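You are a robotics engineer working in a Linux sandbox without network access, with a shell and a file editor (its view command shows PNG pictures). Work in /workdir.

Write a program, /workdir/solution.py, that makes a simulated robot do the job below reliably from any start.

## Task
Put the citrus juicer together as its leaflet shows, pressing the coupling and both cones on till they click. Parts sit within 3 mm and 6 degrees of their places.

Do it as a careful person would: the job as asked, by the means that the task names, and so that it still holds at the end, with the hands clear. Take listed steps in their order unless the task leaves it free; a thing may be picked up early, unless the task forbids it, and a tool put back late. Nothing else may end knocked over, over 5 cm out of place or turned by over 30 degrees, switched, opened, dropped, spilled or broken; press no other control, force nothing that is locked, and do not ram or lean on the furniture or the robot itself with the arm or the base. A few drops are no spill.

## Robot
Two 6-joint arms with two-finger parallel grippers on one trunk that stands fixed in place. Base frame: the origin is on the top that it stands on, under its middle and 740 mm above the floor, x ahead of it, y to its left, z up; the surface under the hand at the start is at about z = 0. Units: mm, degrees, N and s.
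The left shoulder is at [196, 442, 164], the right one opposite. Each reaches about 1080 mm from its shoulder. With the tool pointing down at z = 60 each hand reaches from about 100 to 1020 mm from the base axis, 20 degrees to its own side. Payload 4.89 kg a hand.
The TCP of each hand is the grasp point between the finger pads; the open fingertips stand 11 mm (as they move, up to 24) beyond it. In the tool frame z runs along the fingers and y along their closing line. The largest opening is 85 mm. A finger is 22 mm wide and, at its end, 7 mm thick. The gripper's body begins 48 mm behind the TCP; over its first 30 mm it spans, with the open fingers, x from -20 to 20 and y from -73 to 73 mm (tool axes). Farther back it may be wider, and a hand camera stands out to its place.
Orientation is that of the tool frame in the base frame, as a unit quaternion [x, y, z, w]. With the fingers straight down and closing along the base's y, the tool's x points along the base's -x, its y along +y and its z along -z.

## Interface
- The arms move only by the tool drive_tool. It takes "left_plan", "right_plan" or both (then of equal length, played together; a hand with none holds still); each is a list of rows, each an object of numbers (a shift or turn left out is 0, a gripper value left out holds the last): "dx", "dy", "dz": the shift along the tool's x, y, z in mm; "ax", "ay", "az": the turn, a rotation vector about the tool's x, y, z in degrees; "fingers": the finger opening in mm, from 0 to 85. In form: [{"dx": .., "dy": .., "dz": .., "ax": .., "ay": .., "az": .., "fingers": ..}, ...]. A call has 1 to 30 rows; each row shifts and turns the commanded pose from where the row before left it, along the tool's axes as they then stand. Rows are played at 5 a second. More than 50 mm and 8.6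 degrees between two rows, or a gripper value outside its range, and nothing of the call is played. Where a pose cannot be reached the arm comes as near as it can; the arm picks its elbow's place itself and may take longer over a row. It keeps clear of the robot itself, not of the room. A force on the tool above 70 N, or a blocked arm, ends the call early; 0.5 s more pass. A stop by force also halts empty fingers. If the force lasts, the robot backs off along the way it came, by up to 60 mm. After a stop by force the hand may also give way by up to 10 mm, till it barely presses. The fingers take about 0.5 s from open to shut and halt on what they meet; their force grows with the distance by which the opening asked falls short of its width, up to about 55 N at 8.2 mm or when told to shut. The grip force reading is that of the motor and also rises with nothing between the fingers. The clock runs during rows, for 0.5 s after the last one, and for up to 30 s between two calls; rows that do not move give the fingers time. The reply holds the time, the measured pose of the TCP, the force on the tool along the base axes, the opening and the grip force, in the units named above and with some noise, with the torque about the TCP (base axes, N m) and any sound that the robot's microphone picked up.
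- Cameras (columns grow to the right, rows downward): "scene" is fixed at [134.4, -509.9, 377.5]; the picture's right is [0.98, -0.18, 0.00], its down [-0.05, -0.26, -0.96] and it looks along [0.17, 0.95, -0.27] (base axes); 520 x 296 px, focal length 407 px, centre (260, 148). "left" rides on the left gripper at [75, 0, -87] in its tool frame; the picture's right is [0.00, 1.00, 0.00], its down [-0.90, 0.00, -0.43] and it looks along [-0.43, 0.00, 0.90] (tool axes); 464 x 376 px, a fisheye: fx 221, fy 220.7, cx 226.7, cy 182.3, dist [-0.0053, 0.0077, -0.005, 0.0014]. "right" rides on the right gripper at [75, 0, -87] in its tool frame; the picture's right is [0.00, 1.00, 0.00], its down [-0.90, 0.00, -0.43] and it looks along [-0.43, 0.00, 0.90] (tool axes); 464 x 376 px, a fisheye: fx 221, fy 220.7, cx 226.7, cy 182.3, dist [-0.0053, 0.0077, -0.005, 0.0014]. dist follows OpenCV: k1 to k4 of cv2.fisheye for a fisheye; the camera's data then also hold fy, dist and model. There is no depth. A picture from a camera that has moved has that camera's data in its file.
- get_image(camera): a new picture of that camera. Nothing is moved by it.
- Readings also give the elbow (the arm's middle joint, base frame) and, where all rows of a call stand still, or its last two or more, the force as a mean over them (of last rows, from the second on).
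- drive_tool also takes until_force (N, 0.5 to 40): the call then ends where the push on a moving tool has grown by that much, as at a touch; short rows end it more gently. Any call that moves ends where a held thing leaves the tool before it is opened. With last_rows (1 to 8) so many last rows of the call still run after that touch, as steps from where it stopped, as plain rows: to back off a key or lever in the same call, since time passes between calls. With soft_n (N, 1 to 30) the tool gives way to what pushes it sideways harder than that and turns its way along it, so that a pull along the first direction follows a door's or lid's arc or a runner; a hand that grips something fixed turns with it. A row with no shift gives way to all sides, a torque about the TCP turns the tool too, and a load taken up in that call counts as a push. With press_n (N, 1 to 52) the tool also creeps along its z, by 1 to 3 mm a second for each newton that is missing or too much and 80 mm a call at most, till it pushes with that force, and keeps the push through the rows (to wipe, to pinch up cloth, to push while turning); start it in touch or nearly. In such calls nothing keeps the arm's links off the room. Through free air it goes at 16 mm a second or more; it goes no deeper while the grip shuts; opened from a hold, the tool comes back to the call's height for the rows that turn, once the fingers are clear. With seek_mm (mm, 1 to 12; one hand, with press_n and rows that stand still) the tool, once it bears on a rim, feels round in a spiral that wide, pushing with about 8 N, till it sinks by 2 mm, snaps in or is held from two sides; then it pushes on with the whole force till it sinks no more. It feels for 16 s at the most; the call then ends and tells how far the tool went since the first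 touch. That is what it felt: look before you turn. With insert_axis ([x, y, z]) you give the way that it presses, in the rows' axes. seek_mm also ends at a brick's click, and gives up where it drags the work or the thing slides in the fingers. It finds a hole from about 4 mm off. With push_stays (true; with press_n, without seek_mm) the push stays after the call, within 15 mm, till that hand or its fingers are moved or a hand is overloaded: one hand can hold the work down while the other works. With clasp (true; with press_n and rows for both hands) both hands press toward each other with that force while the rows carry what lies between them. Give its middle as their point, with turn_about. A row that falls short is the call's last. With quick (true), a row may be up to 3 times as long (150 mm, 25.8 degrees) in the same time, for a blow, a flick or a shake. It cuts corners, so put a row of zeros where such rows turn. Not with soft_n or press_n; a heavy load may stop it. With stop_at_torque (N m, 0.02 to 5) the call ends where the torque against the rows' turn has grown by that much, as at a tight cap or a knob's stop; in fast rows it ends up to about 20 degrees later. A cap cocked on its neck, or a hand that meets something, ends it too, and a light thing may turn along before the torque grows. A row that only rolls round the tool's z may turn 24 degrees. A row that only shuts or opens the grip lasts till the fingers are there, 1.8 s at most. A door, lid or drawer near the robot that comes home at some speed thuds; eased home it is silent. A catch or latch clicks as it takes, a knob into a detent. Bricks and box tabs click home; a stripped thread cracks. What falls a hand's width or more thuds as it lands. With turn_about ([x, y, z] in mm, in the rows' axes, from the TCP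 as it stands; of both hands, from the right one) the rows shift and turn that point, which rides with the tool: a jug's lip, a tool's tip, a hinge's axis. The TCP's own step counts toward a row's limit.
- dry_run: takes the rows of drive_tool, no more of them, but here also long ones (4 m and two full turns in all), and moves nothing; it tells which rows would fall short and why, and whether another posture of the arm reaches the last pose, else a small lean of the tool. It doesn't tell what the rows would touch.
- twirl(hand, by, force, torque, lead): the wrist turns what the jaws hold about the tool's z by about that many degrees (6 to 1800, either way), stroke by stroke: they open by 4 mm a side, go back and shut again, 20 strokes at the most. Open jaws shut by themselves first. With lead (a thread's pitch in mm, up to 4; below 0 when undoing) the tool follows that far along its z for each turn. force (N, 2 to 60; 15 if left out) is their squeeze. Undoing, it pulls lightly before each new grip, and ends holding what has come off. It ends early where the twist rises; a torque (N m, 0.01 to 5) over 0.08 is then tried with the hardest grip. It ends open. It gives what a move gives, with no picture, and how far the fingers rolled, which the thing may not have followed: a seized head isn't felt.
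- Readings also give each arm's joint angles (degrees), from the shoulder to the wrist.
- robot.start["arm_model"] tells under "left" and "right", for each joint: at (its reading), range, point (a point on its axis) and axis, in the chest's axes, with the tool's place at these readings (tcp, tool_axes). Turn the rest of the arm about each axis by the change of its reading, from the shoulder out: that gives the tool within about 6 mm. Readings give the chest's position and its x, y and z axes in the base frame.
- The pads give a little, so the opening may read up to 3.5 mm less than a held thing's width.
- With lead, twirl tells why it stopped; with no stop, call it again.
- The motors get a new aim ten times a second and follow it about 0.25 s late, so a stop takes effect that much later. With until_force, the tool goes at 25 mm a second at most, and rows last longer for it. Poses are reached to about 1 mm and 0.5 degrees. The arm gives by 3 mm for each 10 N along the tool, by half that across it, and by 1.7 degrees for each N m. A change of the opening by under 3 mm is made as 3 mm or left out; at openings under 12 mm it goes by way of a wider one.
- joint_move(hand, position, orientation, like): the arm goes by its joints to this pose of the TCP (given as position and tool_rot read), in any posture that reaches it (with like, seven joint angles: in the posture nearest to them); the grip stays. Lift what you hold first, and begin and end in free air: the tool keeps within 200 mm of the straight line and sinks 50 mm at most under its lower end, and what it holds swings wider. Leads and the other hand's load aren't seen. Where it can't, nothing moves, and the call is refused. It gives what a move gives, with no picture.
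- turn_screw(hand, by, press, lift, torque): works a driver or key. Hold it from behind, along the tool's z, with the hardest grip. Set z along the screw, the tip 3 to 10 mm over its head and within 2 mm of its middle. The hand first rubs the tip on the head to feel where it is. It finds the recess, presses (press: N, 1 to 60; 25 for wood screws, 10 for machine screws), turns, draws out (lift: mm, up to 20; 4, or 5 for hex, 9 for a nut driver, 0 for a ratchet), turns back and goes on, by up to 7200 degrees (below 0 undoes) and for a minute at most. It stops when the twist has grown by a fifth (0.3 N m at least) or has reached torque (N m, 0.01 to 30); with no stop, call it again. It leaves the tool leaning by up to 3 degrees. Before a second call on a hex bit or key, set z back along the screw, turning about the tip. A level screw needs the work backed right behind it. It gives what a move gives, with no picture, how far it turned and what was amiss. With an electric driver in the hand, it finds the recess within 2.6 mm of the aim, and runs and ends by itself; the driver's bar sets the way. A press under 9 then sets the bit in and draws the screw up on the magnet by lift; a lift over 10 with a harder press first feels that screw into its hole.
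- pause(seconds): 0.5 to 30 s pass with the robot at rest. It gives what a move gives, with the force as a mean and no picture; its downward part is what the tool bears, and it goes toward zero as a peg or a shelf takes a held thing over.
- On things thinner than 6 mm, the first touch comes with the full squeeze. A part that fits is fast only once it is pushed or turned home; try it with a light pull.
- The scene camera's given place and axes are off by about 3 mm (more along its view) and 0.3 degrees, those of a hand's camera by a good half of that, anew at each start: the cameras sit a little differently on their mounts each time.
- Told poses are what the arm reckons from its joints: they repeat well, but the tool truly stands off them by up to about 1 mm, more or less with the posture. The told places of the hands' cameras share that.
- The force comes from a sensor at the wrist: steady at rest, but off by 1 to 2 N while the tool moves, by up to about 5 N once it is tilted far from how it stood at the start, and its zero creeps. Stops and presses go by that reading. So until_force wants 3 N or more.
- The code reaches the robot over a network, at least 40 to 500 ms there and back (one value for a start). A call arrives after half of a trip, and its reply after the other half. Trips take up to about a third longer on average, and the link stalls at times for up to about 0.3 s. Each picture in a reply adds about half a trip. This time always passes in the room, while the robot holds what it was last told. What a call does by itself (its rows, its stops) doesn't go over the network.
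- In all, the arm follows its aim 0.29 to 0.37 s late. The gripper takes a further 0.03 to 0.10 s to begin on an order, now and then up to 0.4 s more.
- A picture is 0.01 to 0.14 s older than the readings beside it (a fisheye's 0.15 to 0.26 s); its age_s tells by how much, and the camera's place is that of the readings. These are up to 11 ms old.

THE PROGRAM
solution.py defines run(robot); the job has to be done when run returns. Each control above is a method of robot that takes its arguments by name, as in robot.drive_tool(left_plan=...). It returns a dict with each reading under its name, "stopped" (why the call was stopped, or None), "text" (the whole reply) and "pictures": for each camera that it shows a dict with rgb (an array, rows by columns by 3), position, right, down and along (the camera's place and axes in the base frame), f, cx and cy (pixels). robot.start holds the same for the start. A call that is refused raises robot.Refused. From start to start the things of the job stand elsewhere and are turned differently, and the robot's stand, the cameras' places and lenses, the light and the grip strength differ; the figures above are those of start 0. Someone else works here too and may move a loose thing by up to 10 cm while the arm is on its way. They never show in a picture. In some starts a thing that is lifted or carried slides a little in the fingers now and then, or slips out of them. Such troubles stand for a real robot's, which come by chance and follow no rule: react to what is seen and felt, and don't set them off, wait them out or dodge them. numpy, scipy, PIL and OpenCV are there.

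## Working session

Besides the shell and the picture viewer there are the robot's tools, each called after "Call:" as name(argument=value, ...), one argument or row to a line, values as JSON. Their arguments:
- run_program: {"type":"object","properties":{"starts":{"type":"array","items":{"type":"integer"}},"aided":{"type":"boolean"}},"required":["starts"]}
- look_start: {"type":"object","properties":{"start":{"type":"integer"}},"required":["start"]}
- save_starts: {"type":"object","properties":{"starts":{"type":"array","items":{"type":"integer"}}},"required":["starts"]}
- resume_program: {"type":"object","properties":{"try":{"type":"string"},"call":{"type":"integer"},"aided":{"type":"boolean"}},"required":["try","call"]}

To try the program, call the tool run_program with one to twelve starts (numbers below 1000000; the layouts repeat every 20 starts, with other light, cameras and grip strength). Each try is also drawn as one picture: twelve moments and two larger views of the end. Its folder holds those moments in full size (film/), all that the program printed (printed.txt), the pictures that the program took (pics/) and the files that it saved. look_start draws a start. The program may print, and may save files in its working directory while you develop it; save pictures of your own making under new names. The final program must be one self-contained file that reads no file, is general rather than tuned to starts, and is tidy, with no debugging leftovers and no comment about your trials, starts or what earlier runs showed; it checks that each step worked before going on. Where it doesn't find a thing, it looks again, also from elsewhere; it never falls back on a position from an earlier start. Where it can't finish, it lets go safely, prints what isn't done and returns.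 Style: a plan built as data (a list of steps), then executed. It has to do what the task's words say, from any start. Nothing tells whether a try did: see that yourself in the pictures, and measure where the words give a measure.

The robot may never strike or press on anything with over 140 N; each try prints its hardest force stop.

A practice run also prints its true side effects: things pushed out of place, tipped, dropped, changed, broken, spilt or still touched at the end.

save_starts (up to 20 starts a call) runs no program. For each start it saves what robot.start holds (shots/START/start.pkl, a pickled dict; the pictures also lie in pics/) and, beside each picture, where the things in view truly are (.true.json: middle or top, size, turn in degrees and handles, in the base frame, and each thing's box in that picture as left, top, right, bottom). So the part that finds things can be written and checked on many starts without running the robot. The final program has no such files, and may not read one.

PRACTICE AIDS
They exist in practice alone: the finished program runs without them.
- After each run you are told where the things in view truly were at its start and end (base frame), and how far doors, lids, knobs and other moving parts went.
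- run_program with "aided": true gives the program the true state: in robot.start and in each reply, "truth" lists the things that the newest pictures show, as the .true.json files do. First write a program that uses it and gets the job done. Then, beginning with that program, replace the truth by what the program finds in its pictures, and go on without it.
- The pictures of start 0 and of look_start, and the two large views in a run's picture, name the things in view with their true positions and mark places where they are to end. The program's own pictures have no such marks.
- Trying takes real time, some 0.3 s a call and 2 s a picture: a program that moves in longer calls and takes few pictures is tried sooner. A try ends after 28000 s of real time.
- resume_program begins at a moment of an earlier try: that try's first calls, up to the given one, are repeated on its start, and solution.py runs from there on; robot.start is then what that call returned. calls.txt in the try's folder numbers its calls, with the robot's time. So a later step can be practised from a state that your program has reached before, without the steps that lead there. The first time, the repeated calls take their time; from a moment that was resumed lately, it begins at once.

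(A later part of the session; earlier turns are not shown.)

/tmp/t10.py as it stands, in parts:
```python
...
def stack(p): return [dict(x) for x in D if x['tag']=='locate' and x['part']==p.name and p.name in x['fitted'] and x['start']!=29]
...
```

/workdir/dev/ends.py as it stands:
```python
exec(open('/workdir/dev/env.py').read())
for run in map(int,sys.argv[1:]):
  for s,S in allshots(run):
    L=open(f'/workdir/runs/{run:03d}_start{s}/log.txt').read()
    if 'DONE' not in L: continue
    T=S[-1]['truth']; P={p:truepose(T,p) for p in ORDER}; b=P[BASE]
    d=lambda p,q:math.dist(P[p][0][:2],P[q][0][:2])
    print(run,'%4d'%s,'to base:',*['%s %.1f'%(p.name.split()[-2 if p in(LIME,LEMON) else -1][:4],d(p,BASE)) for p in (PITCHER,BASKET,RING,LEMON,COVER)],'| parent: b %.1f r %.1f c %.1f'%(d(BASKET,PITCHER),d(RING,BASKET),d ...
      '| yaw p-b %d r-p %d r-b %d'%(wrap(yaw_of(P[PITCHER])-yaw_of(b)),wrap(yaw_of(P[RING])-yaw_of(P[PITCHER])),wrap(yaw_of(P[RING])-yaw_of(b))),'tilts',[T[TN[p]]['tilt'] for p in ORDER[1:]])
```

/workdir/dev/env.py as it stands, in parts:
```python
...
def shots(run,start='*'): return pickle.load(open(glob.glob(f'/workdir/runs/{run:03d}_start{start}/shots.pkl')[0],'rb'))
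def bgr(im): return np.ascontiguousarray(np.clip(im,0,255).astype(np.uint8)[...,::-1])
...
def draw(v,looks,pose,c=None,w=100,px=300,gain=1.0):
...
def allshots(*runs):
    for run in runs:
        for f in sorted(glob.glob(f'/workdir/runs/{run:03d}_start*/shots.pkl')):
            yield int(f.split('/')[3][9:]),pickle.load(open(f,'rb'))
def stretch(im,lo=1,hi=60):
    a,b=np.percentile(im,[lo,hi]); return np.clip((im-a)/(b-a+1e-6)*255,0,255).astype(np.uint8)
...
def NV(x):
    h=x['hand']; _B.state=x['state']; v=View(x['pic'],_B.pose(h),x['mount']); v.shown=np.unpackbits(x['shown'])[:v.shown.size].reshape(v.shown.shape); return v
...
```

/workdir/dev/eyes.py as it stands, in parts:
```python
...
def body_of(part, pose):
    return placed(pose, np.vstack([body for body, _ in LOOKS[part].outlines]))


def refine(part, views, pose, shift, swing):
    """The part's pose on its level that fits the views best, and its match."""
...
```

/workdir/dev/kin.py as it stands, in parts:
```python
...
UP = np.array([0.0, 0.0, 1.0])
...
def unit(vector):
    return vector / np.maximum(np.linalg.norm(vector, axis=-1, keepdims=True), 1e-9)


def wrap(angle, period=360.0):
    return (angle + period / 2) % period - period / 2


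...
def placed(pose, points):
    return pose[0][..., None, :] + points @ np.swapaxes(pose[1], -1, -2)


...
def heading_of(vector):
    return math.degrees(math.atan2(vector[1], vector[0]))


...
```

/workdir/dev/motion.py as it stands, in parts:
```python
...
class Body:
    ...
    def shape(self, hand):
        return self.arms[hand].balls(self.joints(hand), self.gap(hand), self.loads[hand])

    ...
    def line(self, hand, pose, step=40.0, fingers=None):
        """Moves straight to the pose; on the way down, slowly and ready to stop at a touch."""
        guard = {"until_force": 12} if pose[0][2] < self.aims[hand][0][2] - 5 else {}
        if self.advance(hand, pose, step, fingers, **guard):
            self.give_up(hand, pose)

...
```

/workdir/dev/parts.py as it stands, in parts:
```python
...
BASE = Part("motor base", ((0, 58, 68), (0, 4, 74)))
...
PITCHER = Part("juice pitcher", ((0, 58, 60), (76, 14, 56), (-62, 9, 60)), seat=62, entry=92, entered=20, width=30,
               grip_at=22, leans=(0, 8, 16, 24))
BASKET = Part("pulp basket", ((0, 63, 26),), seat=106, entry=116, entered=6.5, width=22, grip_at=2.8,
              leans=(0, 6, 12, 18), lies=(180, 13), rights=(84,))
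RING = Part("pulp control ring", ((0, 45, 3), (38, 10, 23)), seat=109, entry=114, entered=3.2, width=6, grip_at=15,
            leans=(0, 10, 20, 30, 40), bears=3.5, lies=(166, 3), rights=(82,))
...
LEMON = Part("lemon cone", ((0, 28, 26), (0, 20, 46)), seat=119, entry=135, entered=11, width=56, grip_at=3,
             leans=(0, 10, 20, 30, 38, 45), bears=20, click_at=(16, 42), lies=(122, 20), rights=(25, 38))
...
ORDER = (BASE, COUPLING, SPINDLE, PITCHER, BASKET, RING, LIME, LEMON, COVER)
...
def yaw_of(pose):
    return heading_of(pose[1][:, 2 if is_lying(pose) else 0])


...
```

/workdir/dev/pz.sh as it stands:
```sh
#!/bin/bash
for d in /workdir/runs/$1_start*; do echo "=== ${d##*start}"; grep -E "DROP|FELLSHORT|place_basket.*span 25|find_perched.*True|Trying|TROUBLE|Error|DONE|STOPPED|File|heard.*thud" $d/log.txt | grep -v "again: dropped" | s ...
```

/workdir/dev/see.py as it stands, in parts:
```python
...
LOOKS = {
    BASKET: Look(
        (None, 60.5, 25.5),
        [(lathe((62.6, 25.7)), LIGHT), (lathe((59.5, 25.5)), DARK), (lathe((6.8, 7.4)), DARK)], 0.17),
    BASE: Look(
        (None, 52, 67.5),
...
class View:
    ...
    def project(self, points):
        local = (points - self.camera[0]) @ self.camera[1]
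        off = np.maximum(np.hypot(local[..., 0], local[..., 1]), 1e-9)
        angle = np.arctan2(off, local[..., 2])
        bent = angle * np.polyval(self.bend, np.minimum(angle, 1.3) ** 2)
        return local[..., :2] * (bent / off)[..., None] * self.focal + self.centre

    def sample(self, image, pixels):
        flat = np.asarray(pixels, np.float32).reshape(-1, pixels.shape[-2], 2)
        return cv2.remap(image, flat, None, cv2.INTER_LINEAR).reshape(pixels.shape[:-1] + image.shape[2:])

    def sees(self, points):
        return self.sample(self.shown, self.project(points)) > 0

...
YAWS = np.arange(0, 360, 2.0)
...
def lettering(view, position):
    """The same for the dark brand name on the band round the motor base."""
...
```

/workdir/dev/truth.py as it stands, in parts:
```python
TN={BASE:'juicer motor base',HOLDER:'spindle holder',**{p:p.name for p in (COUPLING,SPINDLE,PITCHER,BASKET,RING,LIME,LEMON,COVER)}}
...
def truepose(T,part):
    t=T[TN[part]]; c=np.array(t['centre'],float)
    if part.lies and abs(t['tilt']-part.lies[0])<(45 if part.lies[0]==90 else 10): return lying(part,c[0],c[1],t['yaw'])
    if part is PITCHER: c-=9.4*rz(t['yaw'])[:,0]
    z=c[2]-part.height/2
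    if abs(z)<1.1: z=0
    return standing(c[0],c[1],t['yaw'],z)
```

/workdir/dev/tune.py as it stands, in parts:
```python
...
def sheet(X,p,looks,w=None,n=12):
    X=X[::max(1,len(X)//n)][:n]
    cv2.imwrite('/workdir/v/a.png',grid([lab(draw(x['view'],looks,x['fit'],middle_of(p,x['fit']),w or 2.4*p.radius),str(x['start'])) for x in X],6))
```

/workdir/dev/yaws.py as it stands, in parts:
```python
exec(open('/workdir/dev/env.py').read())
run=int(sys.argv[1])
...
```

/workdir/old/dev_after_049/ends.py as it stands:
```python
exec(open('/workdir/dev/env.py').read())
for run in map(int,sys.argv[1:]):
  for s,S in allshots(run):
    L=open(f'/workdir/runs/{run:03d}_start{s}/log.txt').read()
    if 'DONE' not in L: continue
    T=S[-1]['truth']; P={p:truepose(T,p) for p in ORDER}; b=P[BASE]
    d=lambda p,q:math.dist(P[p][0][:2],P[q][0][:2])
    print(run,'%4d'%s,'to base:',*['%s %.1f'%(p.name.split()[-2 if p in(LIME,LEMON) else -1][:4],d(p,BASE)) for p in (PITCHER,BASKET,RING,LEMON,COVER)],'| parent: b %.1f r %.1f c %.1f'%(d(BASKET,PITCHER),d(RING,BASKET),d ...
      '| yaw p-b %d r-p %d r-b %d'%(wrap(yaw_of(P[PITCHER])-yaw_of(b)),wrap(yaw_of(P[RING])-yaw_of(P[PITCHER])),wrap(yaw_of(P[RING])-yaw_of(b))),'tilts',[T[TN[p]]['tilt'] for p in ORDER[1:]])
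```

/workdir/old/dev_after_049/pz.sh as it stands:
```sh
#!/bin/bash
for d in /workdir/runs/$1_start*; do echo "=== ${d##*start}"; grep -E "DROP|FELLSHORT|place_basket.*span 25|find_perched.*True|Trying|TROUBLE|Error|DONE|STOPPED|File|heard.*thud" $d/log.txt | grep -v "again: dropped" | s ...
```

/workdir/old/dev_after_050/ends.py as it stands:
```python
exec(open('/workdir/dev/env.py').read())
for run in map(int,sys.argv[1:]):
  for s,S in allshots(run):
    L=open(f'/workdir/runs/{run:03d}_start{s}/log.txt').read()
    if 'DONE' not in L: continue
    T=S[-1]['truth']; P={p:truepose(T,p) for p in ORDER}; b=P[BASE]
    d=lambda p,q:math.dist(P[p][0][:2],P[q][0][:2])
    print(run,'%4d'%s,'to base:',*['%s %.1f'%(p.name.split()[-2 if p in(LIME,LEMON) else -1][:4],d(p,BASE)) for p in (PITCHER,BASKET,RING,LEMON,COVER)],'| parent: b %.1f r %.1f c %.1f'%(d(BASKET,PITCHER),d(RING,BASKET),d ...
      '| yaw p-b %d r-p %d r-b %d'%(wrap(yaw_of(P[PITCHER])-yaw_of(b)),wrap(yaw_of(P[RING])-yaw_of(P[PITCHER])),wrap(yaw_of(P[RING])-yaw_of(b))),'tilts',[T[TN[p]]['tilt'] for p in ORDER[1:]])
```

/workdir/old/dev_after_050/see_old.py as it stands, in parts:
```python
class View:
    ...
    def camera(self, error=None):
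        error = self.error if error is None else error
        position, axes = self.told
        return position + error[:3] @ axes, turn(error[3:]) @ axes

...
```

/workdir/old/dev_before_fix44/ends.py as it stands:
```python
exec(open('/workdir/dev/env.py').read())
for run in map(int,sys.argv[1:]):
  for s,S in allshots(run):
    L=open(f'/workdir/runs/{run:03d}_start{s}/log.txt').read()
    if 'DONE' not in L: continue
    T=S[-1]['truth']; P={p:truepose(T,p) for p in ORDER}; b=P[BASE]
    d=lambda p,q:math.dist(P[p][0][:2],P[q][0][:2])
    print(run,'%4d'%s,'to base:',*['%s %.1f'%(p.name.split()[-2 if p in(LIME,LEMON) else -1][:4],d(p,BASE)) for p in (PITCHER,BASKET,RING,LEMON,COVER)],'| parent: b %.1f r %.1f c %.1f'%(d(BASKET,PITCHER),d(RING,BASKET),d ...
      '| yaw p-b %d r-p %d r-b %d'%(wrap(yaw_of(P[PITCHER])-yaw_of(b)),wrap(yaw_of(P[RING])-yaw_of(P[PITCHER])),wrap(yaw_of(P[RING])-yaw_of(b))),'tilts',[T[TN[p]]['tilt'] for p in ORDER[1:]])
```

Call:
run_program(
  starts=[429,420,431,436,421,422,423,424,425,426,427,428],
  aided=true,
)

```text
start 429: the program ran to its end; ended at 581 s after 447 calls; force stops 0; side effects: none; picture: runs/051_start429/film.png
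truly, at the start (base frame, mm): juicer motor base middle [355.0, 537.0, 37.0], turned 37.0 degrees; drive spindle middle [304.0, 688.0, 31.0], turned -105.0 degrees; juice pitcher middle [124.0, 799.0, 30.0], turned 176.0 degrees; pulp basket middle [418.0, 356.0, 13.0], turned -91.0 degrees; pulp control ring middle [410.0, 214.0, 12.0], turned 8.0 degrees; dust cover middle [416.0, 923.0, 32.0], turned -156.0 degrees; drive coupling middle [216.0, 364.0, 11.0], turned -118.0 degrees; lime cone middle [227.0, 443.0, 17.0], turned -28.0 degrees; lemon cone middle [207.0, 618.0, 23.0], turned -160.0 degrees; glass vase middle [361.0, -55.0, 50.0], turned -90.0 degrees; glass vase middle [441.0, -55.0, 50.0], turned -90.0 degrees; stand post middle [276.0, 3.0, 51.0], turned -90.0 degrees; stand post middle [276.0, -53.0, 51.0], turned -90.0 degrees; brass thumb nut middle [326.0, 75.0, 8.0], turned -90.0 degrees; post holder middle [276.0, -25.0, 10.0], turned -90.0 degrees; brass thumb nut middle [271.0, 75.0, 8.0], turned -90.0 degrees
truly, at the end (base frame, mm): juicer motor base middle [355.0, 537.0, 37.0], turned 37.0 degrees; juice pitcher middle [363.0, 543.0, 92.0], turned 38.0 degrees; pulp basket middle [355.0, 537.0, 119.0], turned -91.0 degrees; pulp control ring middle [356.0, 538.0, 121.0], turned 38.0 degrees; dust cover middle [355.0, 537.0, 157.0], turned -151.0 degrees; lemon cone middle [355.0, 537.0, 142.0], turned -160.0 degrees; spindle holder middle [304.0, 688.0, 9.0], turned -105.0 degrees; citrus juicer leaflet middle [638.0, 543.0, 133.0], turned -90.0 degrees

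start 420: the program ran to its end; ended at 642 s after 446 calls; force stops 0; side effects: none; picture: runs/051_start420/film.png
truly, at the start (base frame, mm): juicer motor base middle [350.0, 291.0, 37.0], turned 0.0 degrees; drive spindle middle [209.0, 456.0, 31.0], turned -65.0 degrees; juice pitcher middle [445.0, 516.0, 30.0], turned 0.0 degrees; pulp basket middle [421.0, 120.0, 13.0], turned -41.0 degrees; pulp control ring middle [188.0, 322.0, 12.0], turned 35.0 degrees; dust cover middle [334.0, 731.0, 32.0], turned -39.0 degrees; drive coupling middle [384.0, 396.0, 11.0], turned -76.0 degrees; lime cone middle [289.0, 69.0, 17.0], turned -173.0 degrees; lemon cone middle [286.0, 534.0, 23.0], turned -175.0 degrees; brass thumb nut middle [326.0, -175.0, 8.0], turned -90.0 degrees; brass thumb nut middle [271.0, -175.0, 8.0], turned -90.0 degrees; spindle holder middle [209.0, 456.0, 9.0], turned -65.0 degrees; stand post middle [276.0, -247.0, 51.0], turned -90.0 degrees
truly, at the end (base frame, mm): juicer motor base middle [350.0, 290.0, 37.0], turned 1.0 degrees; juice pitcher middle [359.0, 290.0, 92.0], turned 0.0 degrees; pulp basket middle [351.0, 290.0, 119.0], turned -41.0 degrees; pulp control ring middle [351.0, 290.0, 121.0], turned 0.0 degrees; dust cover middle [351.0, 291.0, 157.0], turned -39.0 degrees; lemon cone middle [350.0, 291.0, 142.0], turned -175.0 degrees; spindle holder middle [209.0, 456.0, 9.0], turned -65.0 degrees; citrus juicer leaflet middle [643.0, 362.0, 133.0], turned -90.0 degrees

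start 431: the program ran to its end; ended at 924 s after 516 calls; force stops 0; side effects: none; picture: runs/051_start431/film.png
truly, at the start (base frame, mm): juicer motor base middle [206.0, 319.0, 37.0], turned 163.0 degrees; drive spindle middle [177.0, 478.0, 31.0], turned -72.0 degrees; juice pitcher middle [378.0, 569.0, 30.0], turned -2.0 degrees; pulp basket middle [388.0, 187.0, 13.0], turned 103.0 degrees; pulp control ring middle [99.0, 160.0, 12.0], turned 177.0 degrees; dust cover middle [172.0, 703.0, 32.0], turned -117.0 degrees; drive coupling middle [264.0, 198.0, 11.0], turned 158.0 degrees; lime cone middle [437.0, 402.0, 17.0], turned -149.0 degrees; lemon cone middle [345.0, 443.0, 23.0], turned -62.0 degrees; citrus juicer leaflet middle [590.0, 400.0, 133.0], turned -90.0 degrees; spindle holder middle [177.0, 478.0, 9.0], turned -72.0 degrees; brass thumb nut middle [276.0, -125.0, 8.0], turned -90.0 degrees; brass thumb nut middle [221.0, -125.0, 8.0], turned -90.0 degrees; stand post middle [226.0, -197.0, 51.0], turned -90.0 degrees; glass vase middle [391.0, -255.0, 50.0], turned -90.0 degrees; glass vase middle [311.0, -255.0, 50.0], turned -90.0 degrees
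truly, at the end (base frame, mm): juicer motor base middle [206.0, 320.0, 37.0], turned 163.0 degrees; drive spindle middle [206.0, 320.0, 103.0], turned -43.0 degrees; juice pitcher middle [196.0, 321.0, 92.0], turned 166.0 degrees; pulp basket middle [205.0, 319.0, 119.0], turned 106.0 degrees; pulp control ring middle [205.0, 319.0, 121.0], turned 165.0 degrees; dust cover middle [205.0, 320.0, 157.0], turned -117.0 degrees; lime cone middle [205.0, 320.0, 133.0], turned -148.0 degrees; lemon cone middle [205.0, 320.0, 142.0], turned -17.0 degrees; spindle holder middle [177.0, 478.0, 9.0], turned -72.0 degrees; citrus juicer leaflet middle [590.0, 400.0, 133.0], turned -90.0 degrees

start 436: the program ran to its end; ended at 710 s after 459 calls; force stops 0; side effects: none; picture: runs/051_start436/film.png
truly, at the start (base frame, mm): juicer motor base middle [402.0, 395.0, 37.0], turned 64.0 degrees; drive spindle middle [259.0, 546.0, 31.0], turned -83.0 degrees; juice pitcher middle [435.0, 566.0, 30.0], turned -10.0 degrees; pulp basket middle [441.0, 194.0, 13.0], turned -89.0 degrees; pulp control ring middle [272.0, 116.0, 12.0], turned -82.0 degrees; dust cover middle [334.0, 759.0, 32.0], turned -105.0 degrees; drive coupling middle [259.0, 327.0, 11.0], turned -89.0 degrees; lime cone middle [152.0, 289.0, 17.0], turned -48.0 degrees; lemon cone middle [208.0, 414.0, 23.0], turned -17.0 degrees; spindle holder middle [259.0, 546.0, 9.0], turned -83.0 degrees; brass thumb nut middle [326.0, -125.0, 8.0], turned -90.0 degrees; stand post middle [276.0, -197.0, 51.0], turned -90.0 degrees; brass thumb nut middle [271.0, -125.0, 8.0], turned -90.0 degrees; glass vase middle [361.0, -255.0, 50.0], turned -90.0 degrees; glass vase middle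 [441.0, -255.0, 50.0], turned -90.0 degrees; stand post middle [276.0, -253.0, 51.0], turned -90.0 degrees
truly, at the end (base frame, mm): juicer motor base middle [402.0, 395.0, 37.0], turned 64.0 degrees; juice pitcher middle [405.0, 404.0, 92.0], turned 68.0 degrees; pulp basket middle [402.0, 395.0, 119.0], turned -89.0 degrees; pulp control ring middle [402.0, 395.0, 121.0], turned 72.0 degrees; dust cover middle [400.0, 396.0, 157.0], turned -108.0 degrees; drive coupling middle [402.0, 395.0, 77.0], turned -164.0 degrees; lemon cone middle [402.0, 396.0, 142.0], turned -77.0 degrees; citrus juicer leaflet middle [642.0, 390.0, 133.0], turned -90.0 degrees; spindle holder middle [259.0, 546.0, 9.0], turned -83.0 degrees

start 421: the program ran to its end; ended at 716 s after 466 calls; force stops 0; side effects: none; picture: runs/051_start421/film.png
truly, at the start (base frame, mm): juicer motor base middle [408.0, 129.0, 37.0], turned 104.0 degrees; drive spindle middle [244.0, 199.0, 31.0], turned -72.0 degrees; juice pitcher middle [443.0, 290.0, 30.0], turned 1.0 degrees; pulp basket middle [413.0, -54.0, 13.0], turned 8.0 degrees; pulp control ring middle [209.0, -155.0, 12.0], turned 42.0 degrees; dust cover middle [402.0, 461.0, 32.0], turned 153.0 degrees; drive coupling middle [166.0, 206.0, 11.0], turned -88.0 degrees; lime cone middle [289.0, 21.0, 17.0], turned -62.0 degrees; lemon cone middle [253.0, 400.0, 23.0], turned -73.0 degrees; citrus juicer leaflet middle [640.0, 100.0, 133.0], turned -90.0 degrees; spindle holder middle [244.0, 199.0, 9.0], turned -72.0 degrees
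truly, at the end (base frame, mm): juicer motor base middle [408.0, 129.0, 37.0], turned 104.0 degrees; juice pitcher middle [406.0, 139.0, 92.0], turned 104.0 degrees; pulp basket middle [409.0, 130.0, 119.0], turned 8.0 degrees; pulp control ring middle [408.0, 130.0, 121.0], turned 104.0 degrees; dust cover middle [409.0, 130.0, 157.0], turned 153.0 degrees; lemon cone middle [408.0, 129.0, 142.0], turned -73.0 degrees; citrus juicer leaflet middle [640.0, 100.0, 133.0], turned -90.0 degrees; spindle holder middle [244.0, 199.0, 9.0], turned -72.0 degrees

start 422: the program ran to its end; ended at 849 s after 580 calls; force stops 0; side effects: none; picture: runs/051_start422/film.png
truly, at the start (base frame, mm): juicer motor base middle [395.0, 46.0, 37.0], turned -57.0 degrees; drive spindle middle [241.0, 240.0, 31.0], turned -100.0 degrees; juice pitcher middle [434.0, 260.0, 30.0], turned 26.0 degrees; pulp basket middle [455.0, -156.0, 13.0], turned -85.0 degrees; pulp control ring middle [282.0, -314.0, 12.0], turned -114.0 degrees; dust cover middle [248.0, 412.0, 32.0], turned 83.0 degrees; drive coupling middle [137.0, -71.0, 11.0], turned -155.0 degrees; lime cone middle [141.0, 34.0, 17.0], turned -126.0 degrees; lemon cone middle [264.0, 124.0, 23.0], turned 92.0 degrees; citrus juicer leaflet middle [640.0, 100.0, 133.0], turned -90.0 degrees; brass thumb nut middle [326.0, -425.0, 8.0], turned -90.0 degrees; glass vase middle [441.0, -555.0, 50.0], turned -90.0 degrees; brass thumb nut middle [271.0, -425.0, 8.0], turned -90.0 degrees
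truly, at the end (base frame, mm): juicer motor base middle [395.0, 46.0, 37.0], turned -57.0 degrees; drive spindle middle [395.0, 46.0, 103.0], turned -78.0 degrees; juice pitcher middle [400.0, 37.0, 92.0], turned -57.0 degrees; pulp basket middle [395.0, 46.0, 119.0], turned -85.0 degrees; pulp control ring middle [395.0, 45.0, 121.0], turned -56.0 degrees; dust cover middle [394.0, 47.0, 157.0], turned 88.0 degrees; lime cone middle [395.0, 46.0, 133.0], turned -81.0 degrees; lemon cone middle [395.0, 46.0, 142.0], turned 95.0 degrees; citrus juicer leaflet middle [640.0, 100.0, 133.0], turned -90.0 degrees; spindle holder middle [241.0, 240.0, 9.0], turned -100.0 degrees

start 423: the program ran to its end; ended at 814 s after 549 calls; force stops 0; side effects: none; picture: runs/051_start423/film.png
truly, at the start (base frame, mm): juicer motor base middle [215.0, 355.0, 37.0], turned 177.0 degrees; drive spindle middle [198.0, 486.0, 31.0], turned -117.0 degrees; juice pitcher middle [429.0, 668.0, 30.0], turned -79.0 degrees; pulp basket middle [211.0, 176.0, 13.0], turned -133.0 degrees; pulp control ring middle [381.0, 51.0, 12.0], turned -102.0 degrees; dust cover middle [176.0, 638.0, 32.0], turned 98.0 degrees; drive coupling middle [343.0, 304.0, 11.0], turned 33.0 degrees; lime cone middle [476.0, 489.0, 17.0], turned 37.0 degrees; lemon cone middle [361.0, 457.0, 23.0], turned 101.0 degrees; brass thumb nut middle [326.0, -125.0, 8.0], turned -90.0 degrees; spindle holder middle [198.0, 486.0, 9.0], turned -117.0 degrees; brass thumb nut middle [271.0, -125.0, 8.0], turned -90.0 degrees; stand post middle [276.0, -197.0, 51.0], turned -90.0 degrees; glass vase middle [361.0, -255.0, 50.0], turned -90.0 degrees; glass vase middle [441.0,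 -255.0, 50.0], turned -90.0 degrees; stand post middle [276.0, -253.0, 51.0], turned -90.0 degrees
truly, at the end (base frame, mm): juicer motor base middle [215.0, 355.0, 37.0], turned 177.0 degrees; drive spindle middle [215.0, 356.0, 103.0], turned -119.0 degrees; juice pitcher middle [205.0, 355.0, 92.0], turned 180.0 degrees; pulp basket middle [215.0, 356.0, 119.0], turned 124.0 degrees; pulp control ring middle [214.0, 357.0, 121.0], turned 180.0 degrees; dust cover middle [215.0, 357.0, 157.0], turned 99.0 degrees; drive coupling middle [215.0, 355.0, 77.0], turned -58.0 degrees; lime cone middle [215.0, 356.0, 133.0], turned 96.0 degrees; lemon cone middle [215.0, 356.0, 142.0], turned -172.0 degrees; spindle holder middle [198.0, 486.0, 9.0], turned -117.0 degrees; citrus juicer leaflet middle [650.0, 377.0, 133.0], turned -90.0 degrees

start 424: the program ran to its end; ended at 692 s after 444 calls; force stops 0; side effects: none; picture: runs/051_start424/film.png
truly, at the start (base frame, mm): juicer motor base middle [407.0, 271.0, 37.0], turned 87.0 degrees; drive spindle middle [283.0, 419.0, 31.0], turned -90.0 degrees; juice pitcher middle [447.0, 515.0, 30.0], turned -9.0 degrees; pulp basket middle [411.0, 81.0, 13.0], turned -91.0 degrees; pulp control ring middle [224.0, 14.0, 12.0], turned 108.0 degrees; dust cover middle [180.0, 610.0, 32.0], turned -85.0 degrees; drive coupling middle [220.0, 482.0, 11.0], turned -13.0 degrees; lime cone middle [256.0, 182.0, 17.0], turned -19.0 degrees; lemon cone middle [215.0, 318.0, 23.0], turned -174.0 degrees; spindle holder middle [283.0, 419.0, 9.0], turned -90.0 degrees; brass thumb nut middle [326.0, -225.0, 8.0], turned -90.0 degrees; citrus juicer leaflet middle [640.0, 300.0, 133.0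], turned -90.0 degrees; brass thumb nut middle [271.0, -225.0, 8.0], turned -90.0 degrees
truly, at the end (base frame, mm): juicer motor base middle [407.0, 271.0, 37.0], turned 87.0 degrees; juice pitcher middle [407.0, 281.0, 92.0], turned 88.0 degrees; pulp basket middle [407.0, 271.0, 119.0], turned -91.0 degrees; pulp control ring middle [407.0, 272.0, 121.0], turned 89.0 degrees; dust cover middle [407.0, 272.0, 157.0], turned -85.0 degrees; lemon cone middle [407.0, 272.0, 142.0], turned -129.0 degrees; citrus juicer leaflet middle [640.0, 300.0, 133.0], turned -90.0 degrees; spindle holder middle [283.0, 419.0, 9.0], turned -90.0 degrees

start 425: the program ran to its end; ended at 833 s after 577 calls; force stops 0; side effects: none; picture: runs/051_start425/film.png
truly, at the start (base frame, mm): juicer motor base middle [371.0, 539.0, 37.0], turned -5.0 degrees; drive spindle middle [211.0, 554.0, 31.0], turned -103.0 degrees; juice pitcher middle [423.0, 716.0, 30.0], turned -22.0 degrees; pulp basket middle [386.0, 322.0, 13.0], turned -91.0 degrees; pulp control ring middle [232.0, 344.0, 12.0], turned 138.0 degrees; dust cover middle [393.0, 898.0, 32.0], turned 7.0 degrees; drive coupling middle [273.0, 459.0, 11.0], turned 49.0 degrees; lime cone middle [492.0, 559.0, 17.0], turned -107.0 degrees; lemon cone middle [143.0, 673.0, 23.0], turned 28.0 degrees; glass vase middle [441.0, -105.0, 50.0], turned -90.0 degrees; brass thumb nut middle [326.0, 25.0, 8.0], turned -90.0 degrees; glass vase middle [361.0, -105.0, 50.0], turned -90.0 degrees; stand post middle [276.0, -47.0, 51.0], turned -90.0 degrees; brass thumb nut middle [271.0, 25.0, 8.0], turned -90.0 degrees; stand post middle [276.0, -103.0, 51.0], turned -90.0 degrees; glass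 vase middle [494.0, -180.0, 50.0], turned -90.0 degrees
truly, at the end (base frame, mm): juicer motor base middle [371.0, 539.0, 37.0], turned -5.0 degrees; juice pitcher middle [381.0, 539.0, 92.0], turned -5.0 degrees; pulp basket middle [372.0, 540.0, 119.0], turned -50.0 degrees; pulp control ring middle [372.0, 540.0, 121.0], turned -6.0 degrees; dust cover middle [371.0, 538.0, 157.0], turned 4.0 degrees; lemon cone middle [371.0, 540.0, 142.0], turned 55.0 degrees; spindle holder middle [211.0, 554.0, 9.0], turned -104.0 degrees; citrus juicer leaflet middle [640.0, 550.0, 133.0], turned -90.0 degrees

start 426: the program ran to its end; ended at 727 s after 524 calls; force stops 0; side effects: none; picture: runs/051_start426/film.png
truly, at the start (base frame, mm): juicer motor base middle [404.0, 183.0, 37.0], turned -157.0 degrees; drive spindle middle [260.0, 308.0, 31.0], turned -85.0 degrees; juice pitcher middle [399.0, 338.0, 30.0], turned -1.0 degrees; pulp basket middle [450.0, -4.0, 13.0], turned -74.0 degrees; pulp control ring middle [275.0, -95.0, 12.0], turned 2.0 degrees; dust cover middle [214.0, 540.0, 32.0], turned 79.0 degrees; drive coupling middle [206.0, 47.0, 11.0], turned 146.0 degrees; lime cone middle [316.0, -212.0, 17.0], turned 70.0 degrees; lemon cone middle [211.0, 210.0, 23.0], turned 38.0 degrees; citrus juicer leaflet middle [640.0, 200.0, 133.0], turned -90.0 degrees; spindle holder middle [260.0, 308.0, 9.0], turned -85.0 degrees; brass thumb nut middle [326.0, -325.0, 8.0], turned -90.0 degrees
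truly, at the end (base frame, mm): juicer motor base middle [404.0, 183.0, 37.0], turned -157.0 degrees; juice pitcher middle [395.0, 179.0, 92.0], turned -158.0 degrees; pulp basket middle [404.0, 183.0, 119.0], turned -74.0 degrees; pulp control ring middle [404.0, 183.0, 121.0], turned -156.0 degrees; dust cover middle [403.0, 183.0, 157.0], turned 85.0 degrees; lemon cone middle [404.0, 183.0, 142.0], turned 36.0 degrees; citrus juicer leaflet middle [640.0, 200.0, 133.0], turned -90.0 degrees; spindle holder middle [260.0, 308.0, 9.0], turned -85.0 degrees

start 427: the program ran to its end; ended at 644 s after 495 calls; force stops 0; side effects: none; picture: runs/051_start427/film.png
truly, at the start (base frame, mm): juicer motor base middle [141.0, 146.0, 37.0], turned -168.0 degrees; drive spindle middle [347.0, 231.0, 31.0], turned -84.0 degrees; juice pitcher middle [364.0, 86.0, 30.0], turned -169.0 degrees; pulp basket middle [531.0, -238.0, 13.0], turned -76.0 degrees; pulp control ring middle [146.0, -30.0, 12.0], turned -35.0 degrees; dust cover middle [485.0, 412.0, 32.0], turned 14.0 degrees; drive coupling middle [428.0, -42.0, 11.0], turned 83.0 degrees; lime cone middle [342.0, -93.0, 17.0], turned -154.0 degrees; lemon cone middle [319.0, 357.0, 23.0], turned -117.0 degrees; spindle holder middle [347.0, 231.0, 9.0], turned -84.0 degrees; citrus juicer leaflet middle [633.0, 74.0, 133.0], turned -89.0 degrees
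truly, at the end (base frame, mm): juicer motor base middle [141.0, 146.0, 37.0], turned -168.0 degrees; drive spindle middle [141.0, 146.0, 103.0], turned -81.0 degrees; juice pitcher middle [132.0, 145.0, 92.0], turned -166.0 degrees; pulp basket middle [141.0, 147.0, 119.0], turned -76.0 degrees; pulp control ring middle [141.0, 147.0, 121.0], turned -166.0 degrees; dust cover middle [142.0, 147.0, 157.0], turned 14.0 degrees; drive coupling middle [141.0, 146.0, 77.0], turned -81.0 degrees; lemon cone middle [141.0, 147.0, 142.0], turned -102.0 degrees; spindle holder middle [347.0, 231.0, 9.0], turned -84.0 degrees

start 428: the program ran to its end; ended at 876 s after 638 calls; force stops 0; side effects: none; picture: runs/051_start428/film.png
truly, at the start (base frame, mm): juicer motor base middle [376.0, 10.0, 37.0], turned 174.0 degrees; drive spindle middle [271.0, 198.0, 31.0], turned -98.0 degrees; juice pitcher middle [433.0, 313.0, 30.0], turned 1.0 degrees; pulp basket middle [284.0, -234.0, 13.0], turned 160.0 degrees; pulp control ring middle [128.0, -50.0, 12.0], turned -36.0 degrees; dust cover middle [252.0, 405.0, 32.0], turned -76.0 degrees; drive coupling middle [169.0, 217.0, 11.0], turned 124.0 degrees; lime cone middle [493.0, -136.0, 17.0], turned -130.0 degrees; lemon cone middle [221.0, 93.0, 23.0], turned -167.0 degrees; citrus juicer leaflet middle [640.0, 100.0, 133.0], turned -90.0 degrees; spindle holder middle [271.0, 197.0, 9.0], turned -98.0 degrees
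truly, at the end (base frame, mm): juicer motor base middle [391.0, 62.0, 37.0], turned 175.0 degrees; juice pitcher middle [381.0, 63.0, 92.0], turned 177.0 degrees; pulp basket middle [391.0, 63.0, 119.0], turned 145.0 degrees; pulp control ring middle [391.0, 63.0, 121.0], turned 177.0 degrees; dust cover middle [390.0, 63.0, 157.0], turned -78.0 degrees; lime cone middle [391.0, 63.0, 133.0], turned -130.0 degrees; lemon cone middle [391.0, 63.0, 142.0], turned -167.0 degrees; citrus juicer leaflet middle [641.0, 100.0, 133.0], turned -90.0 degrees; spindle holder middle [271.0, 197.0, 9.0], turned -98.0 degrees
```

```bash
cd /workdir && python3 dev/ends.py 51; dev/pz.sh 051 8 | cut -c1-110 | grep -v "left the tool"; grep -nE "orient_anew|align|straighten|motor base|fit " runs/051_start436/log.txt | cut -c1-150; tail -22 runs/051_start436/log.txt | cut -c1-150
```

```text
51  420 to base: pitc 0.4 bask 1.0 ring 1.0 lemo 1.0 cove 1.4 | parent: b 1.4 r 0.0 c 1.0 | yaw p-b -1 r-p 0 r-b -1 tilts [0, 0, 0, 0, 0, 0, 0, 0]
51  421 to base: pitc 0.9 bask 1.4 ring 1.0 lemo 0.0 cove 1.4 | parent: b 0.7 r 1.0 c 0.0 | yaw p-b 0 r-p 0 r-b 0 tilts [0, 1, 0, 0, 0, 0, 0, 0]
51  422 to base: pitc 1.1 bask 0.0 ring 1.0 lemo 0.0 cove 1.4 | parent: b 1.1 r 1.0 c 1.4 | yaw p-b 0 r-p 1 r-b 1 tilts [0, 0, 0, 0, 0, 0, 0, 0]
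51  423 to base: pitc 0.6 bask 1.0 ring 2.2 lemo 1.0 cove 2.0 | parent: b 1.2 r 1.4 c 1.0 | yaw p-b 3 r-p 0 r-b 3 tilts [0, 0, 0, 0, 0, 0, 0, 0]
51  424 to base: pitc 0.7 bask 0.0 ring 1.0 lemo 1.0 cove 1.0 | parent: b 0.7 r 1.0 c 1.0 | yaw p-b 1 r-p 1 r-b 2 tilts [0, 0, 0, 0, 0, 0, 0, 0]
51  425 to base: pitc 1.0 bask 1.4 ring 1.4 lemo 1.0 cove 1.0 | parent: b 0.4 r 0.0 c 2.2 | yaw p-b 0 r-p -1 r-b -1 tilts [0, 0, 0, 0, 0, 0, 0, 0]
51  426 to base: pitc 0.6 bask 0.0 ring 0.0 lemo 0.0 cove 1.0 | parent: b 0.6 r 0.0 c 1.0 | yaw p-b -1 r-p 2 r-b 1 tilts [0, 0, 0, 0, 0, 0, 0, 0]
51  427 to base: pitc 1.3 bask 1.0 ring 1.0 lemo 1.0 cove 1.4 | parent: b 0.3 r 0.0 c 1.0 | yaw p-b 2 r-p 0 r-b 2 tilts [0, 1, 0, 0, 0, 1, 1, 0]
51  428 to base: pitc 0.8 bask 1.0 ring 1.0 lemo 1.0 cove 1.4 | parent: b 0.8 r 0.0 c 1.0 | yaw p-b 2 r-p 0 r-b 2 tilts [0, 1, 0, 0, 0, 0, 0, 0]
51  429 to base: pitc 0.6 bask 0.0 ring 1.4 lemo 0.0 cove 0.0 | parent: b 0.6 r 1.4 c 0.0 | yaw p-b 1 r-p 0 r-b 1 tilts [0, 1, 0, 0, 0, 0, 0, 0]
51  431 to base: pitc 1.5 bask 1.4 ring 1.4 lemo 1.0 cove 1.0 | parent: b 0.3 r 0.0 c 1.0 | yaw p-b 3 r-p -1 r-b 2 tilts [0, 0, 0, 0, 0, 0, 0, 0]
51  436 to base: pitc 0.6 bask 0.0 ring 0.0 lemo 1.0 cove 2.2 | parent: b 0.6 r 0.0 c 2.2 | yaw p-b 4 r-p 4 r-b 8 tilts [0, 0, 0, 0, 0, 0, 0, 0]
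=== 420
DONE
=== 421
DONE
=== 422
! the left arm didn't get through.
 523 FP ring True [0.85] 0.86 at [395.5 44.9 120.5] yaw -43 z [0. 0. 1.] TRUE [395.0, 45.0, 121.0] 0
! the right arm didn't get through.
 576 FP ring True [0.12] 0.78 at [385.1 56.9 141.5] yaw -42 z [-0.03 0.04 1. ] TRUE [385.0, 56.0, 140.0] 5
DONE
=== 423
! no hand reaches the pitcher.
DONE
=== 424
DONE
=== 425
! the coupling has moved.
 121 FELLSHORT [" the arm would meet the robot's body; short by 4.0 mm and 0.0 degrees)"]
 122 FELLSHORT [" the arm would meet the robot's body; short by 4.0 mm and 0.0 degrees)"]
 123 FELLSHORT [" the arm would meet the robot's body; short by 4.0 mm and 0.0 degrees)"]
 124 FELLSHORT [" the arm would meet the robot's body; short by 4.0 mm and 0.0 degrees)"]
 125 FELLSHORT [" the arm would meet the robot's body; short by 4.0 mm and 0.0 degrees)"]
 126 FELLSHORT [" the arm would meet the robot's body; short by 4.0 mm and 0.0 degrees)"]
 127 FELLSHORT [" the arm would meet the robot's body; short by 4.0 mm and 0.0 degrees)"]
DONE
=== 426
! the right arm didn't get through.
! the left arm didn't get through.
DONE
=== 427
DONE
=== 428
! the left arm didn't get through.
 451 place_basket True span 25 n 3 tilt 23 at [492. 16. 32.] TRUE [491.0, 15.0, 32.0] 24
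 818 heard thud
! the right arm didn't get through.
DONE
=== 429
DONE
=== 431
DONE
=== 436
DONE
11:  39   find motor base True at [400.4 393.1  37. ] yaw 0 ERR [-1.6 -1.9  0. ] yaw -64 tilt 0
22:  48     track motor base True 0.38 at [400.4 393.1  37. ] yaw 67 ERR [-1.6 -1.9 -0. ] yaw 3 tilt 0
24:  53     track motor base True 0.45 at [400.4 393.1  37. ] yaw 64 ERR [-1.6 -1.9 -0. ] yaw 0 tilt 0
25:  53    orient motor base None at [400.4 393.1  37. ] yaw 64 ERR [-1.6 -1.9 -0. ] yaw 0 tilt 0
27:  57    track motor base True 0.39 at [400.4 393.1  37. ] yaw 67 ERR [-1.6 -1.9 -0. ] yaw 3 tilt 0
29:  62    track motor base True 0.39 at [400.4 393.1  37. ] yaw 68 ERR [-1.6 -1.9 -0. ] yaw 4 tilt 0
30:  62    orient motor base None at [400.4 393.1  37. ] yaw 68 ERR [-1.6 -1.9 -0. ] yaw 4 tilt 0
31:  62   orient_anew motor base at [400.4 393.1  37. ] yaw 68 ERR [-1.6 -1.9 -0. ] yaw 4 tilt 0
32:  62  fit drive coupling
46: 109    track motor base True 0.64 at [401.1 395.9  37. ] yaw 68 ERR [-0.9  0.9 -0. ] yaw 4 tilt 0
99: 188  fit drive spindle
114: 228    track motor base True 0.71 at [401.5 395.1  37. ] yaw 68 ERR [-0.5  0.1 -0. ] yaw 4 tilt 0
120: 247    track motor base True 0.73 at [401.5 395.4  37. ] yaw 68 ERR [-0.5  0.4 -0. ] yaw 4 tilt 0
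121: 247  fit juice pitcher
123: 247    orient motor base None at [401.5 395.4  37. ] yaw 68 ERR [-0.5  0.4 -0. ] yaw 4 tilt 0
134: 274    track motor base True 0.68 at [401.3 394.9  37. ] yaw 68 ERR [-0.7 -0.1 -0. ] yaw 4 tilt 0
141: 295  align juice pitcher
148: 305   orient_anew juice pitcher at [399.1 392.4  92. ] yaw 68 ERR [-2.3 -2.9  0. ] yaw -0 tilt 0
149: 305   orient motor base None at [401.3 394.9  37. ] yaw 68 ERR [-0.7 -0.1 -0. ] yaw 4 tilt 0
151: 305  fit pulp basket
163: 330    track motor base True 0.63 at [400.6 395.2  37. ] yaw 68 ERR [-1.4  0.2 -0. ] yaw 4 tilt 0
180: 361  align juice pitcher
187: 370   orient_anew juice pitcher at [399.1 392.4  92. ] yaw 67 ERR [-2.3 -2.9  0. ] yaw -1 tilt 0
188: 370   orient motor base None at [400.6 395.2  37. ] yaw 68 ERR [-1.4  0.2 -0. ] yaw 4 tilt 0
190: 370  fit pulp control ring
210: 423  align pulp control ring
217: 432   orient_anew pulp control ring at [401.  394.1 120.5] yaw 68 ERR [ 1.  -0.9 -0.5] yaw 1 tilt 0
218: 432   orient motor base None at [400.6 395.2  37. ] yaw 68 ERR [-1.4  0.2 -0. ] yaw 4 tilt 0
220: 432  fit lime cone
256: 511  fit lemon cone
308: 607  align juice pitcher
323: 645   orient_anew juice pitcher at [399.1 392.4  92. ] yaw 68 ERR [-2.3 -2.9 -0. ] yaw 0 tilt 0
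324: 645   orient motor base None at [400.6 395.2  37. ] yaw 68 ERR [-1.4  0.2 -0. ] yaw 4 tilt 0
326: 645  align pulp control ring
333: 654   orient_anew pulp control ring at [400.8 395.5 120.5] yaw 67 ERR [-0.2 -0.5 -0.5] yaw 0 tilt 0
334: 654   orient motor base None at [400.6 395.2  37. ] yaw 68 ERR [-1.4  0.2 -0. ] yaw 4 tilt 0
336: 654  fit dust cover
 657    grip l 35.0 -> 34.9 [375.9 350.1 190.1] [ 0.5 -1.1 -0.6]
 662    look 51 l [267. 796. 252.]
 662    track dust cover True 0.75 at [333.1 758.9  32. ] yaw 0 ERR [-0.9 -0.1  0. ] yaw 105 tilt 0
 667    look 52 l [269. 796. 208.]
 667    track dust cover True 0.74 at [333.4 758.7  32. ] yaw 0 ERR [-0.6 -0.3  0. ] yaw 105 tilt 0
 673    grip l 0 -> 21.6 [333.2 759.2  75.7] [ 0.4 -0.1  1.1]
 676   insert dust cover
 682     look 53 l [407. 401. 339.]
 682    track pulp basket True 0.5 at [400.5 395.3 119. ] yaw 0 ERR [-1.5  0.3  0. ] yaw 89 tilt 0
 693     . [400.1 395.6 203.1] [0.  0.3 0.4] 21.6
 693     push 
 694      . [400.1 395.6 202.9] [-0.7  0.7  2.9] 21.6
 696      . [400.3 395.7 202.3] [-1.2  0.2  4.6] 21.6
 697      . [399.7 396.  202. ] [-2.4  0.3  8.9] 21.6
 698      . [399.8 395.9 202.2] [-0.5 -0.1  1.9] 21.6
 698    sink  short 2.7
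 700    grip l 29 -> 29.3 [399.8 395.9 202.1] [-0.1  0.2  0.5]
 701   check_seat dust cover
 708     look 54 l [406. 394. 352.]
 708    track dust cover True 0.6 at [400. 396. 156.] yaw 0 ERR [ 0. -0. -1.] yaw 108 tilt 0
DONE
cpu 28
```

```bash
cd /workdir && cat > /tmp/let3.py <<'E'
exec(open('/workdir/dev/env.py').read())
S=shots(51,436)
for i in range(44,len(S)): print(i,S[i]['tag'][:40],[(p.name.split()[-1],S[i]['truth'][TN[p]]['yaw'],S[i]['truth'][TN[p]]['centre'],TN[p] in S[i]['seen']) for p in (RING,BASKET)])
def peak(total,count):
    score=total/(count+20); b=score.argmax(); be,at,af=score[[b-1,b,(b+1)%len(YAWS)]]
    return YAWS[b]+(af-be)/(2*at-be-af+1e-6)
rows=[];big=[]
for s,S in allshots(51):
    for i,x in enumerate(S):
        if 'orient_anew:base' in x['tag'] and 'orient:base' not in x['tag']:
            v=NV(x); t=truepose(x['truth'],BASE)
            p,sc=refine(BASE,[v],x['where'][BASE.name],8,12)
            ang=np.arange(-50,50.01,0.25)
            band=np.stack([np.stack([57.8*np.cos(np.radians(ang-90)),57.8*np.sin(np.radians(ang-90)),np.full(len(ang),h)],-1) for h in np.arange(42,20,-0.5)])
            im=v.sample(v.rgb,v.project(placed((p[0],t[1]),band)))
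            im=bgr(stretch(im,1,95))
            for c in (86,200,314): cv2.line(im,(c,0),(c,8),(0,0,255))
            d=(v.camera[0]-t[0])@t[1]
            e=wrap(peak(*lettering(v,p[0]))-yaw_of(t))
            cv2.putText(im,'%d az %d e %.1f dx %.1f'%(s,wrap(heading_of(d)+90),e,((p[0]-t[0])@t[1])[0]),(0,40),0,0.35,(0,0,255)); rows.append(im)
            if s==436: big.append(draw(v,LOOKS[BASE].outlines,p,p[0]+30*UP,150,400))
while len(rows)%3: rows.append(rows[-1]*0)
top=np.hstack([np.vstack(rows[k::3]) for k in range(3)]); b=np.hstack(big[:3]); b=np.pad(b,((0,0),(0,top.shape[1]-b.shape[1]),(0,0)))
cv2.imwrite('/workdir/v/a.png',np.vstack([top,b]))
E
python3 /tmp/let3.py
```

```text
44 fit:lemon pick:lemon [('ring', 67.0, [401.0, 395.0, 121.0], True), ('basket', -89.0, [401.0, 395.0, 119.0], True)]
45 fit:lemon insert:lemon inspect [('ring', 67.0, [401.0, 395.0, 121.0], True), ('basket', -89.0, [401.0, 395.0, 119.0], True)]
46 fit:lemon check_seat:lemon inspect [('ring', 67.0, [401.0, 396.0, 121.0], True), ('basket', -89.0, [402.0, 395.0, 119.0], True)]
47 align:pitcher orient_anew:pitcher inspec [('ring', 67.0, [401.0, 396.0, 121.0], True), ('basket', -89.0, [402.0, 395.0, 119.0], True)]
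48 align:pitcher orient_anew:pitcher inspec [('ring', 67.0, [401.0, 396.0, 121.0], True), ('basket', -89.0, [402.0, 395.0, 119.0], True)]
49 align:ring orient_anew:ring inspect [('ring', 67.0, [401.0, 396.0, 121.0], True), ('basket', -89.0, [402.0, 395.0, 119.0], True)]
50 align:ring orient_anew:ring inspect [('ring', 67.0, [401.0, 396.0, 121.0], True), ('basket', -89.0, [402.0, 395.0, 119.0], True)]
51 fit:cover pick:cover [('ring', 67.0, [401.0, 396.0, 121.0], True), ('basket', -89.0, [402.0, 395.0, 119.0], True)]
52 fit:cover pick:cover [('ring', 67.0, [401.0, 396.0, 121.0], True), ('basket', -89.0, [402.0, 395.0, 119.0], True)]
53 fit:cover insert:cover inspect [('ring', 67.0, [401.0, 396.0, 121.0], True), ('basket', -89.0, [402.0, 395.0, 119.0], True)]
54 fit:cover check_seat:cover inspect [('ring', 72.0, [402.0, 395.0, 121.0], True), ('basket', -89.0, [402.0, 395.0, 119.0], True)]
```

View /workdir/v/a.png

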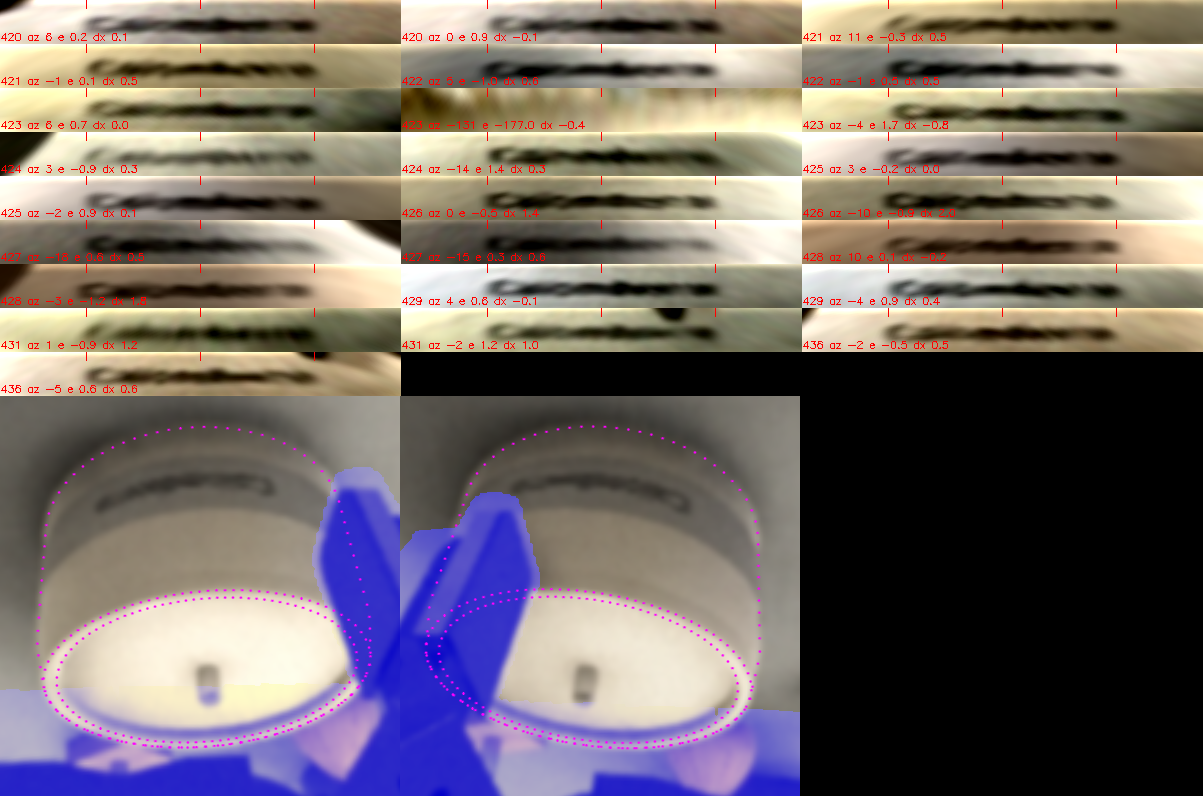

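```bash
cd /workdir && cat > /tmp/let4.py <<'E'
exec(open('/workdir/dev/env.py').read())
R=[]
for s,S in allshots(43,44,46,48,50,51):
    for i,x in enumerate(S):
        for part,key in ((BASE,':base'),(PITCHER,'anew:pitcher')):
          if ('orient' in x['tag'] and key in x['tag']) and 'mount' in x:
            shown=BASKET if BASKET.name in x['fitted'] else part
            v=NV(x); t=truepose(x['truth'],shown); p0=x['where'][shown.name]
            p,sc=refine(shown,[v],p0,8,12)
            if sc<LOOKS[shown].enough or math.dist(p0[0],t[0])>8: continue
            side=unit(np.cross(UP,v.camera[0]-t[0]))
            R.append((ORDER.index(shown),v.sees(body_of(shown,p)).mean(),abs((p[0]-t[0])@side),abs((p0[0]-t[0])@side)))
R=np.array(R)
for k in (0,3,4):
  for lo,hi in((0,.2),(.2,.35),(.35,.5),(.5,.7),(.7,1.1)):
    F=R[(R[:,0]==k)&(R[:,1]>=lo)&(R[:,1]<hi)]
    if len(F): print(ORDER[k].name,lo,len(F),'fit mean/max',F[:,2].mean().round(1),F[:,2].max().round(1),'noted',F[:,3].mean().round(1),F[:,3].max().round(1))
print('turn of ring / basket / pitcher while the cover went on')
for s,S in allshots(42,43,44,46,48,50,51):
    I=[i for i,x in enumerate(S) if 'insert:cover' in x['tag']]
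    if I and 'check_seat:cover' in S[-1]['tag']:
        a,b=S[I[0]]['truth'],S[-1]['truth']; d=[int(wrap(b[TN[p]]['yaw']-a[TN[p]]['yaw'])) for p in (RING,BASKET,PITCHER,LEMON)]
        print(s,d if max(map(abs,d))>1 else '',end='; ')
E
python3 /tmp/let4.py
```

```text
motor base 0 1 fit mean/max 1.3 1.3 noted 0.7 0.7
motor base 0.2 5 fit mean/max 0.5 1.0 noted 1.2 2.5
motor base 0.35 47 fit mean/max 0.8 1.6 noted 0.8 2.4
motor base 0.5 29 fit mean/max 0.7 2.4 noted 1.3 4.5
motor base 0.7 55 fit mean/max 0.5 1.9 noted 0.9 3.9
juice pitcher 0.2 3 fit mean/max 0.6 1.1 noted 1.1 1.7
juice pitcher 0.35 7 fit mean/max 0.4 1.2 noted 0.5 1.2
juice pitcher 0.5 13 fit mean/max 0.5 1.1 noted 0.9 2.5
juice pitcher 0.7 66 fit mean/max 0.5 1.5 noted 0.7 1.9
pulp basket 0 7 fit mean/max 1.4 5.2 noted 0.7 1.4
pulp basket 0.2 12 fit mean/max 0.6 1.3 noted 0.7 1.4
pulp basket 0.35 12 fit mean/max 0.5 1.4 noted 0.6 1.4
pulp basket 0.5 23 fit mean/max 0.6 1.9 noted 0.6 1.7
pulp basket 0.7 105 fit mean/max 0.6 2.0 noted 0.6 2.0
turn of ring / basket / pitcher while the cover went on
242 ; 303 ; 359 ; 360 ; 361 ; 362 ; 363 ; 364 ; 365 ; 366 ; 367 ; 368 ; 1011 ; 1012 ; 389 ; 390 ; 391 ; 392 ; 393 ; 394 ; 395 ; 396 ; 397 ; 398 ; 409 ; 410 ; 420 ; 421 ; 422 ; 423 ; 424 ; 425 ; 426 ; 427 ; 428 ; 429 ; 431 ; 436 [5, 0, 0, 0]; 
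```

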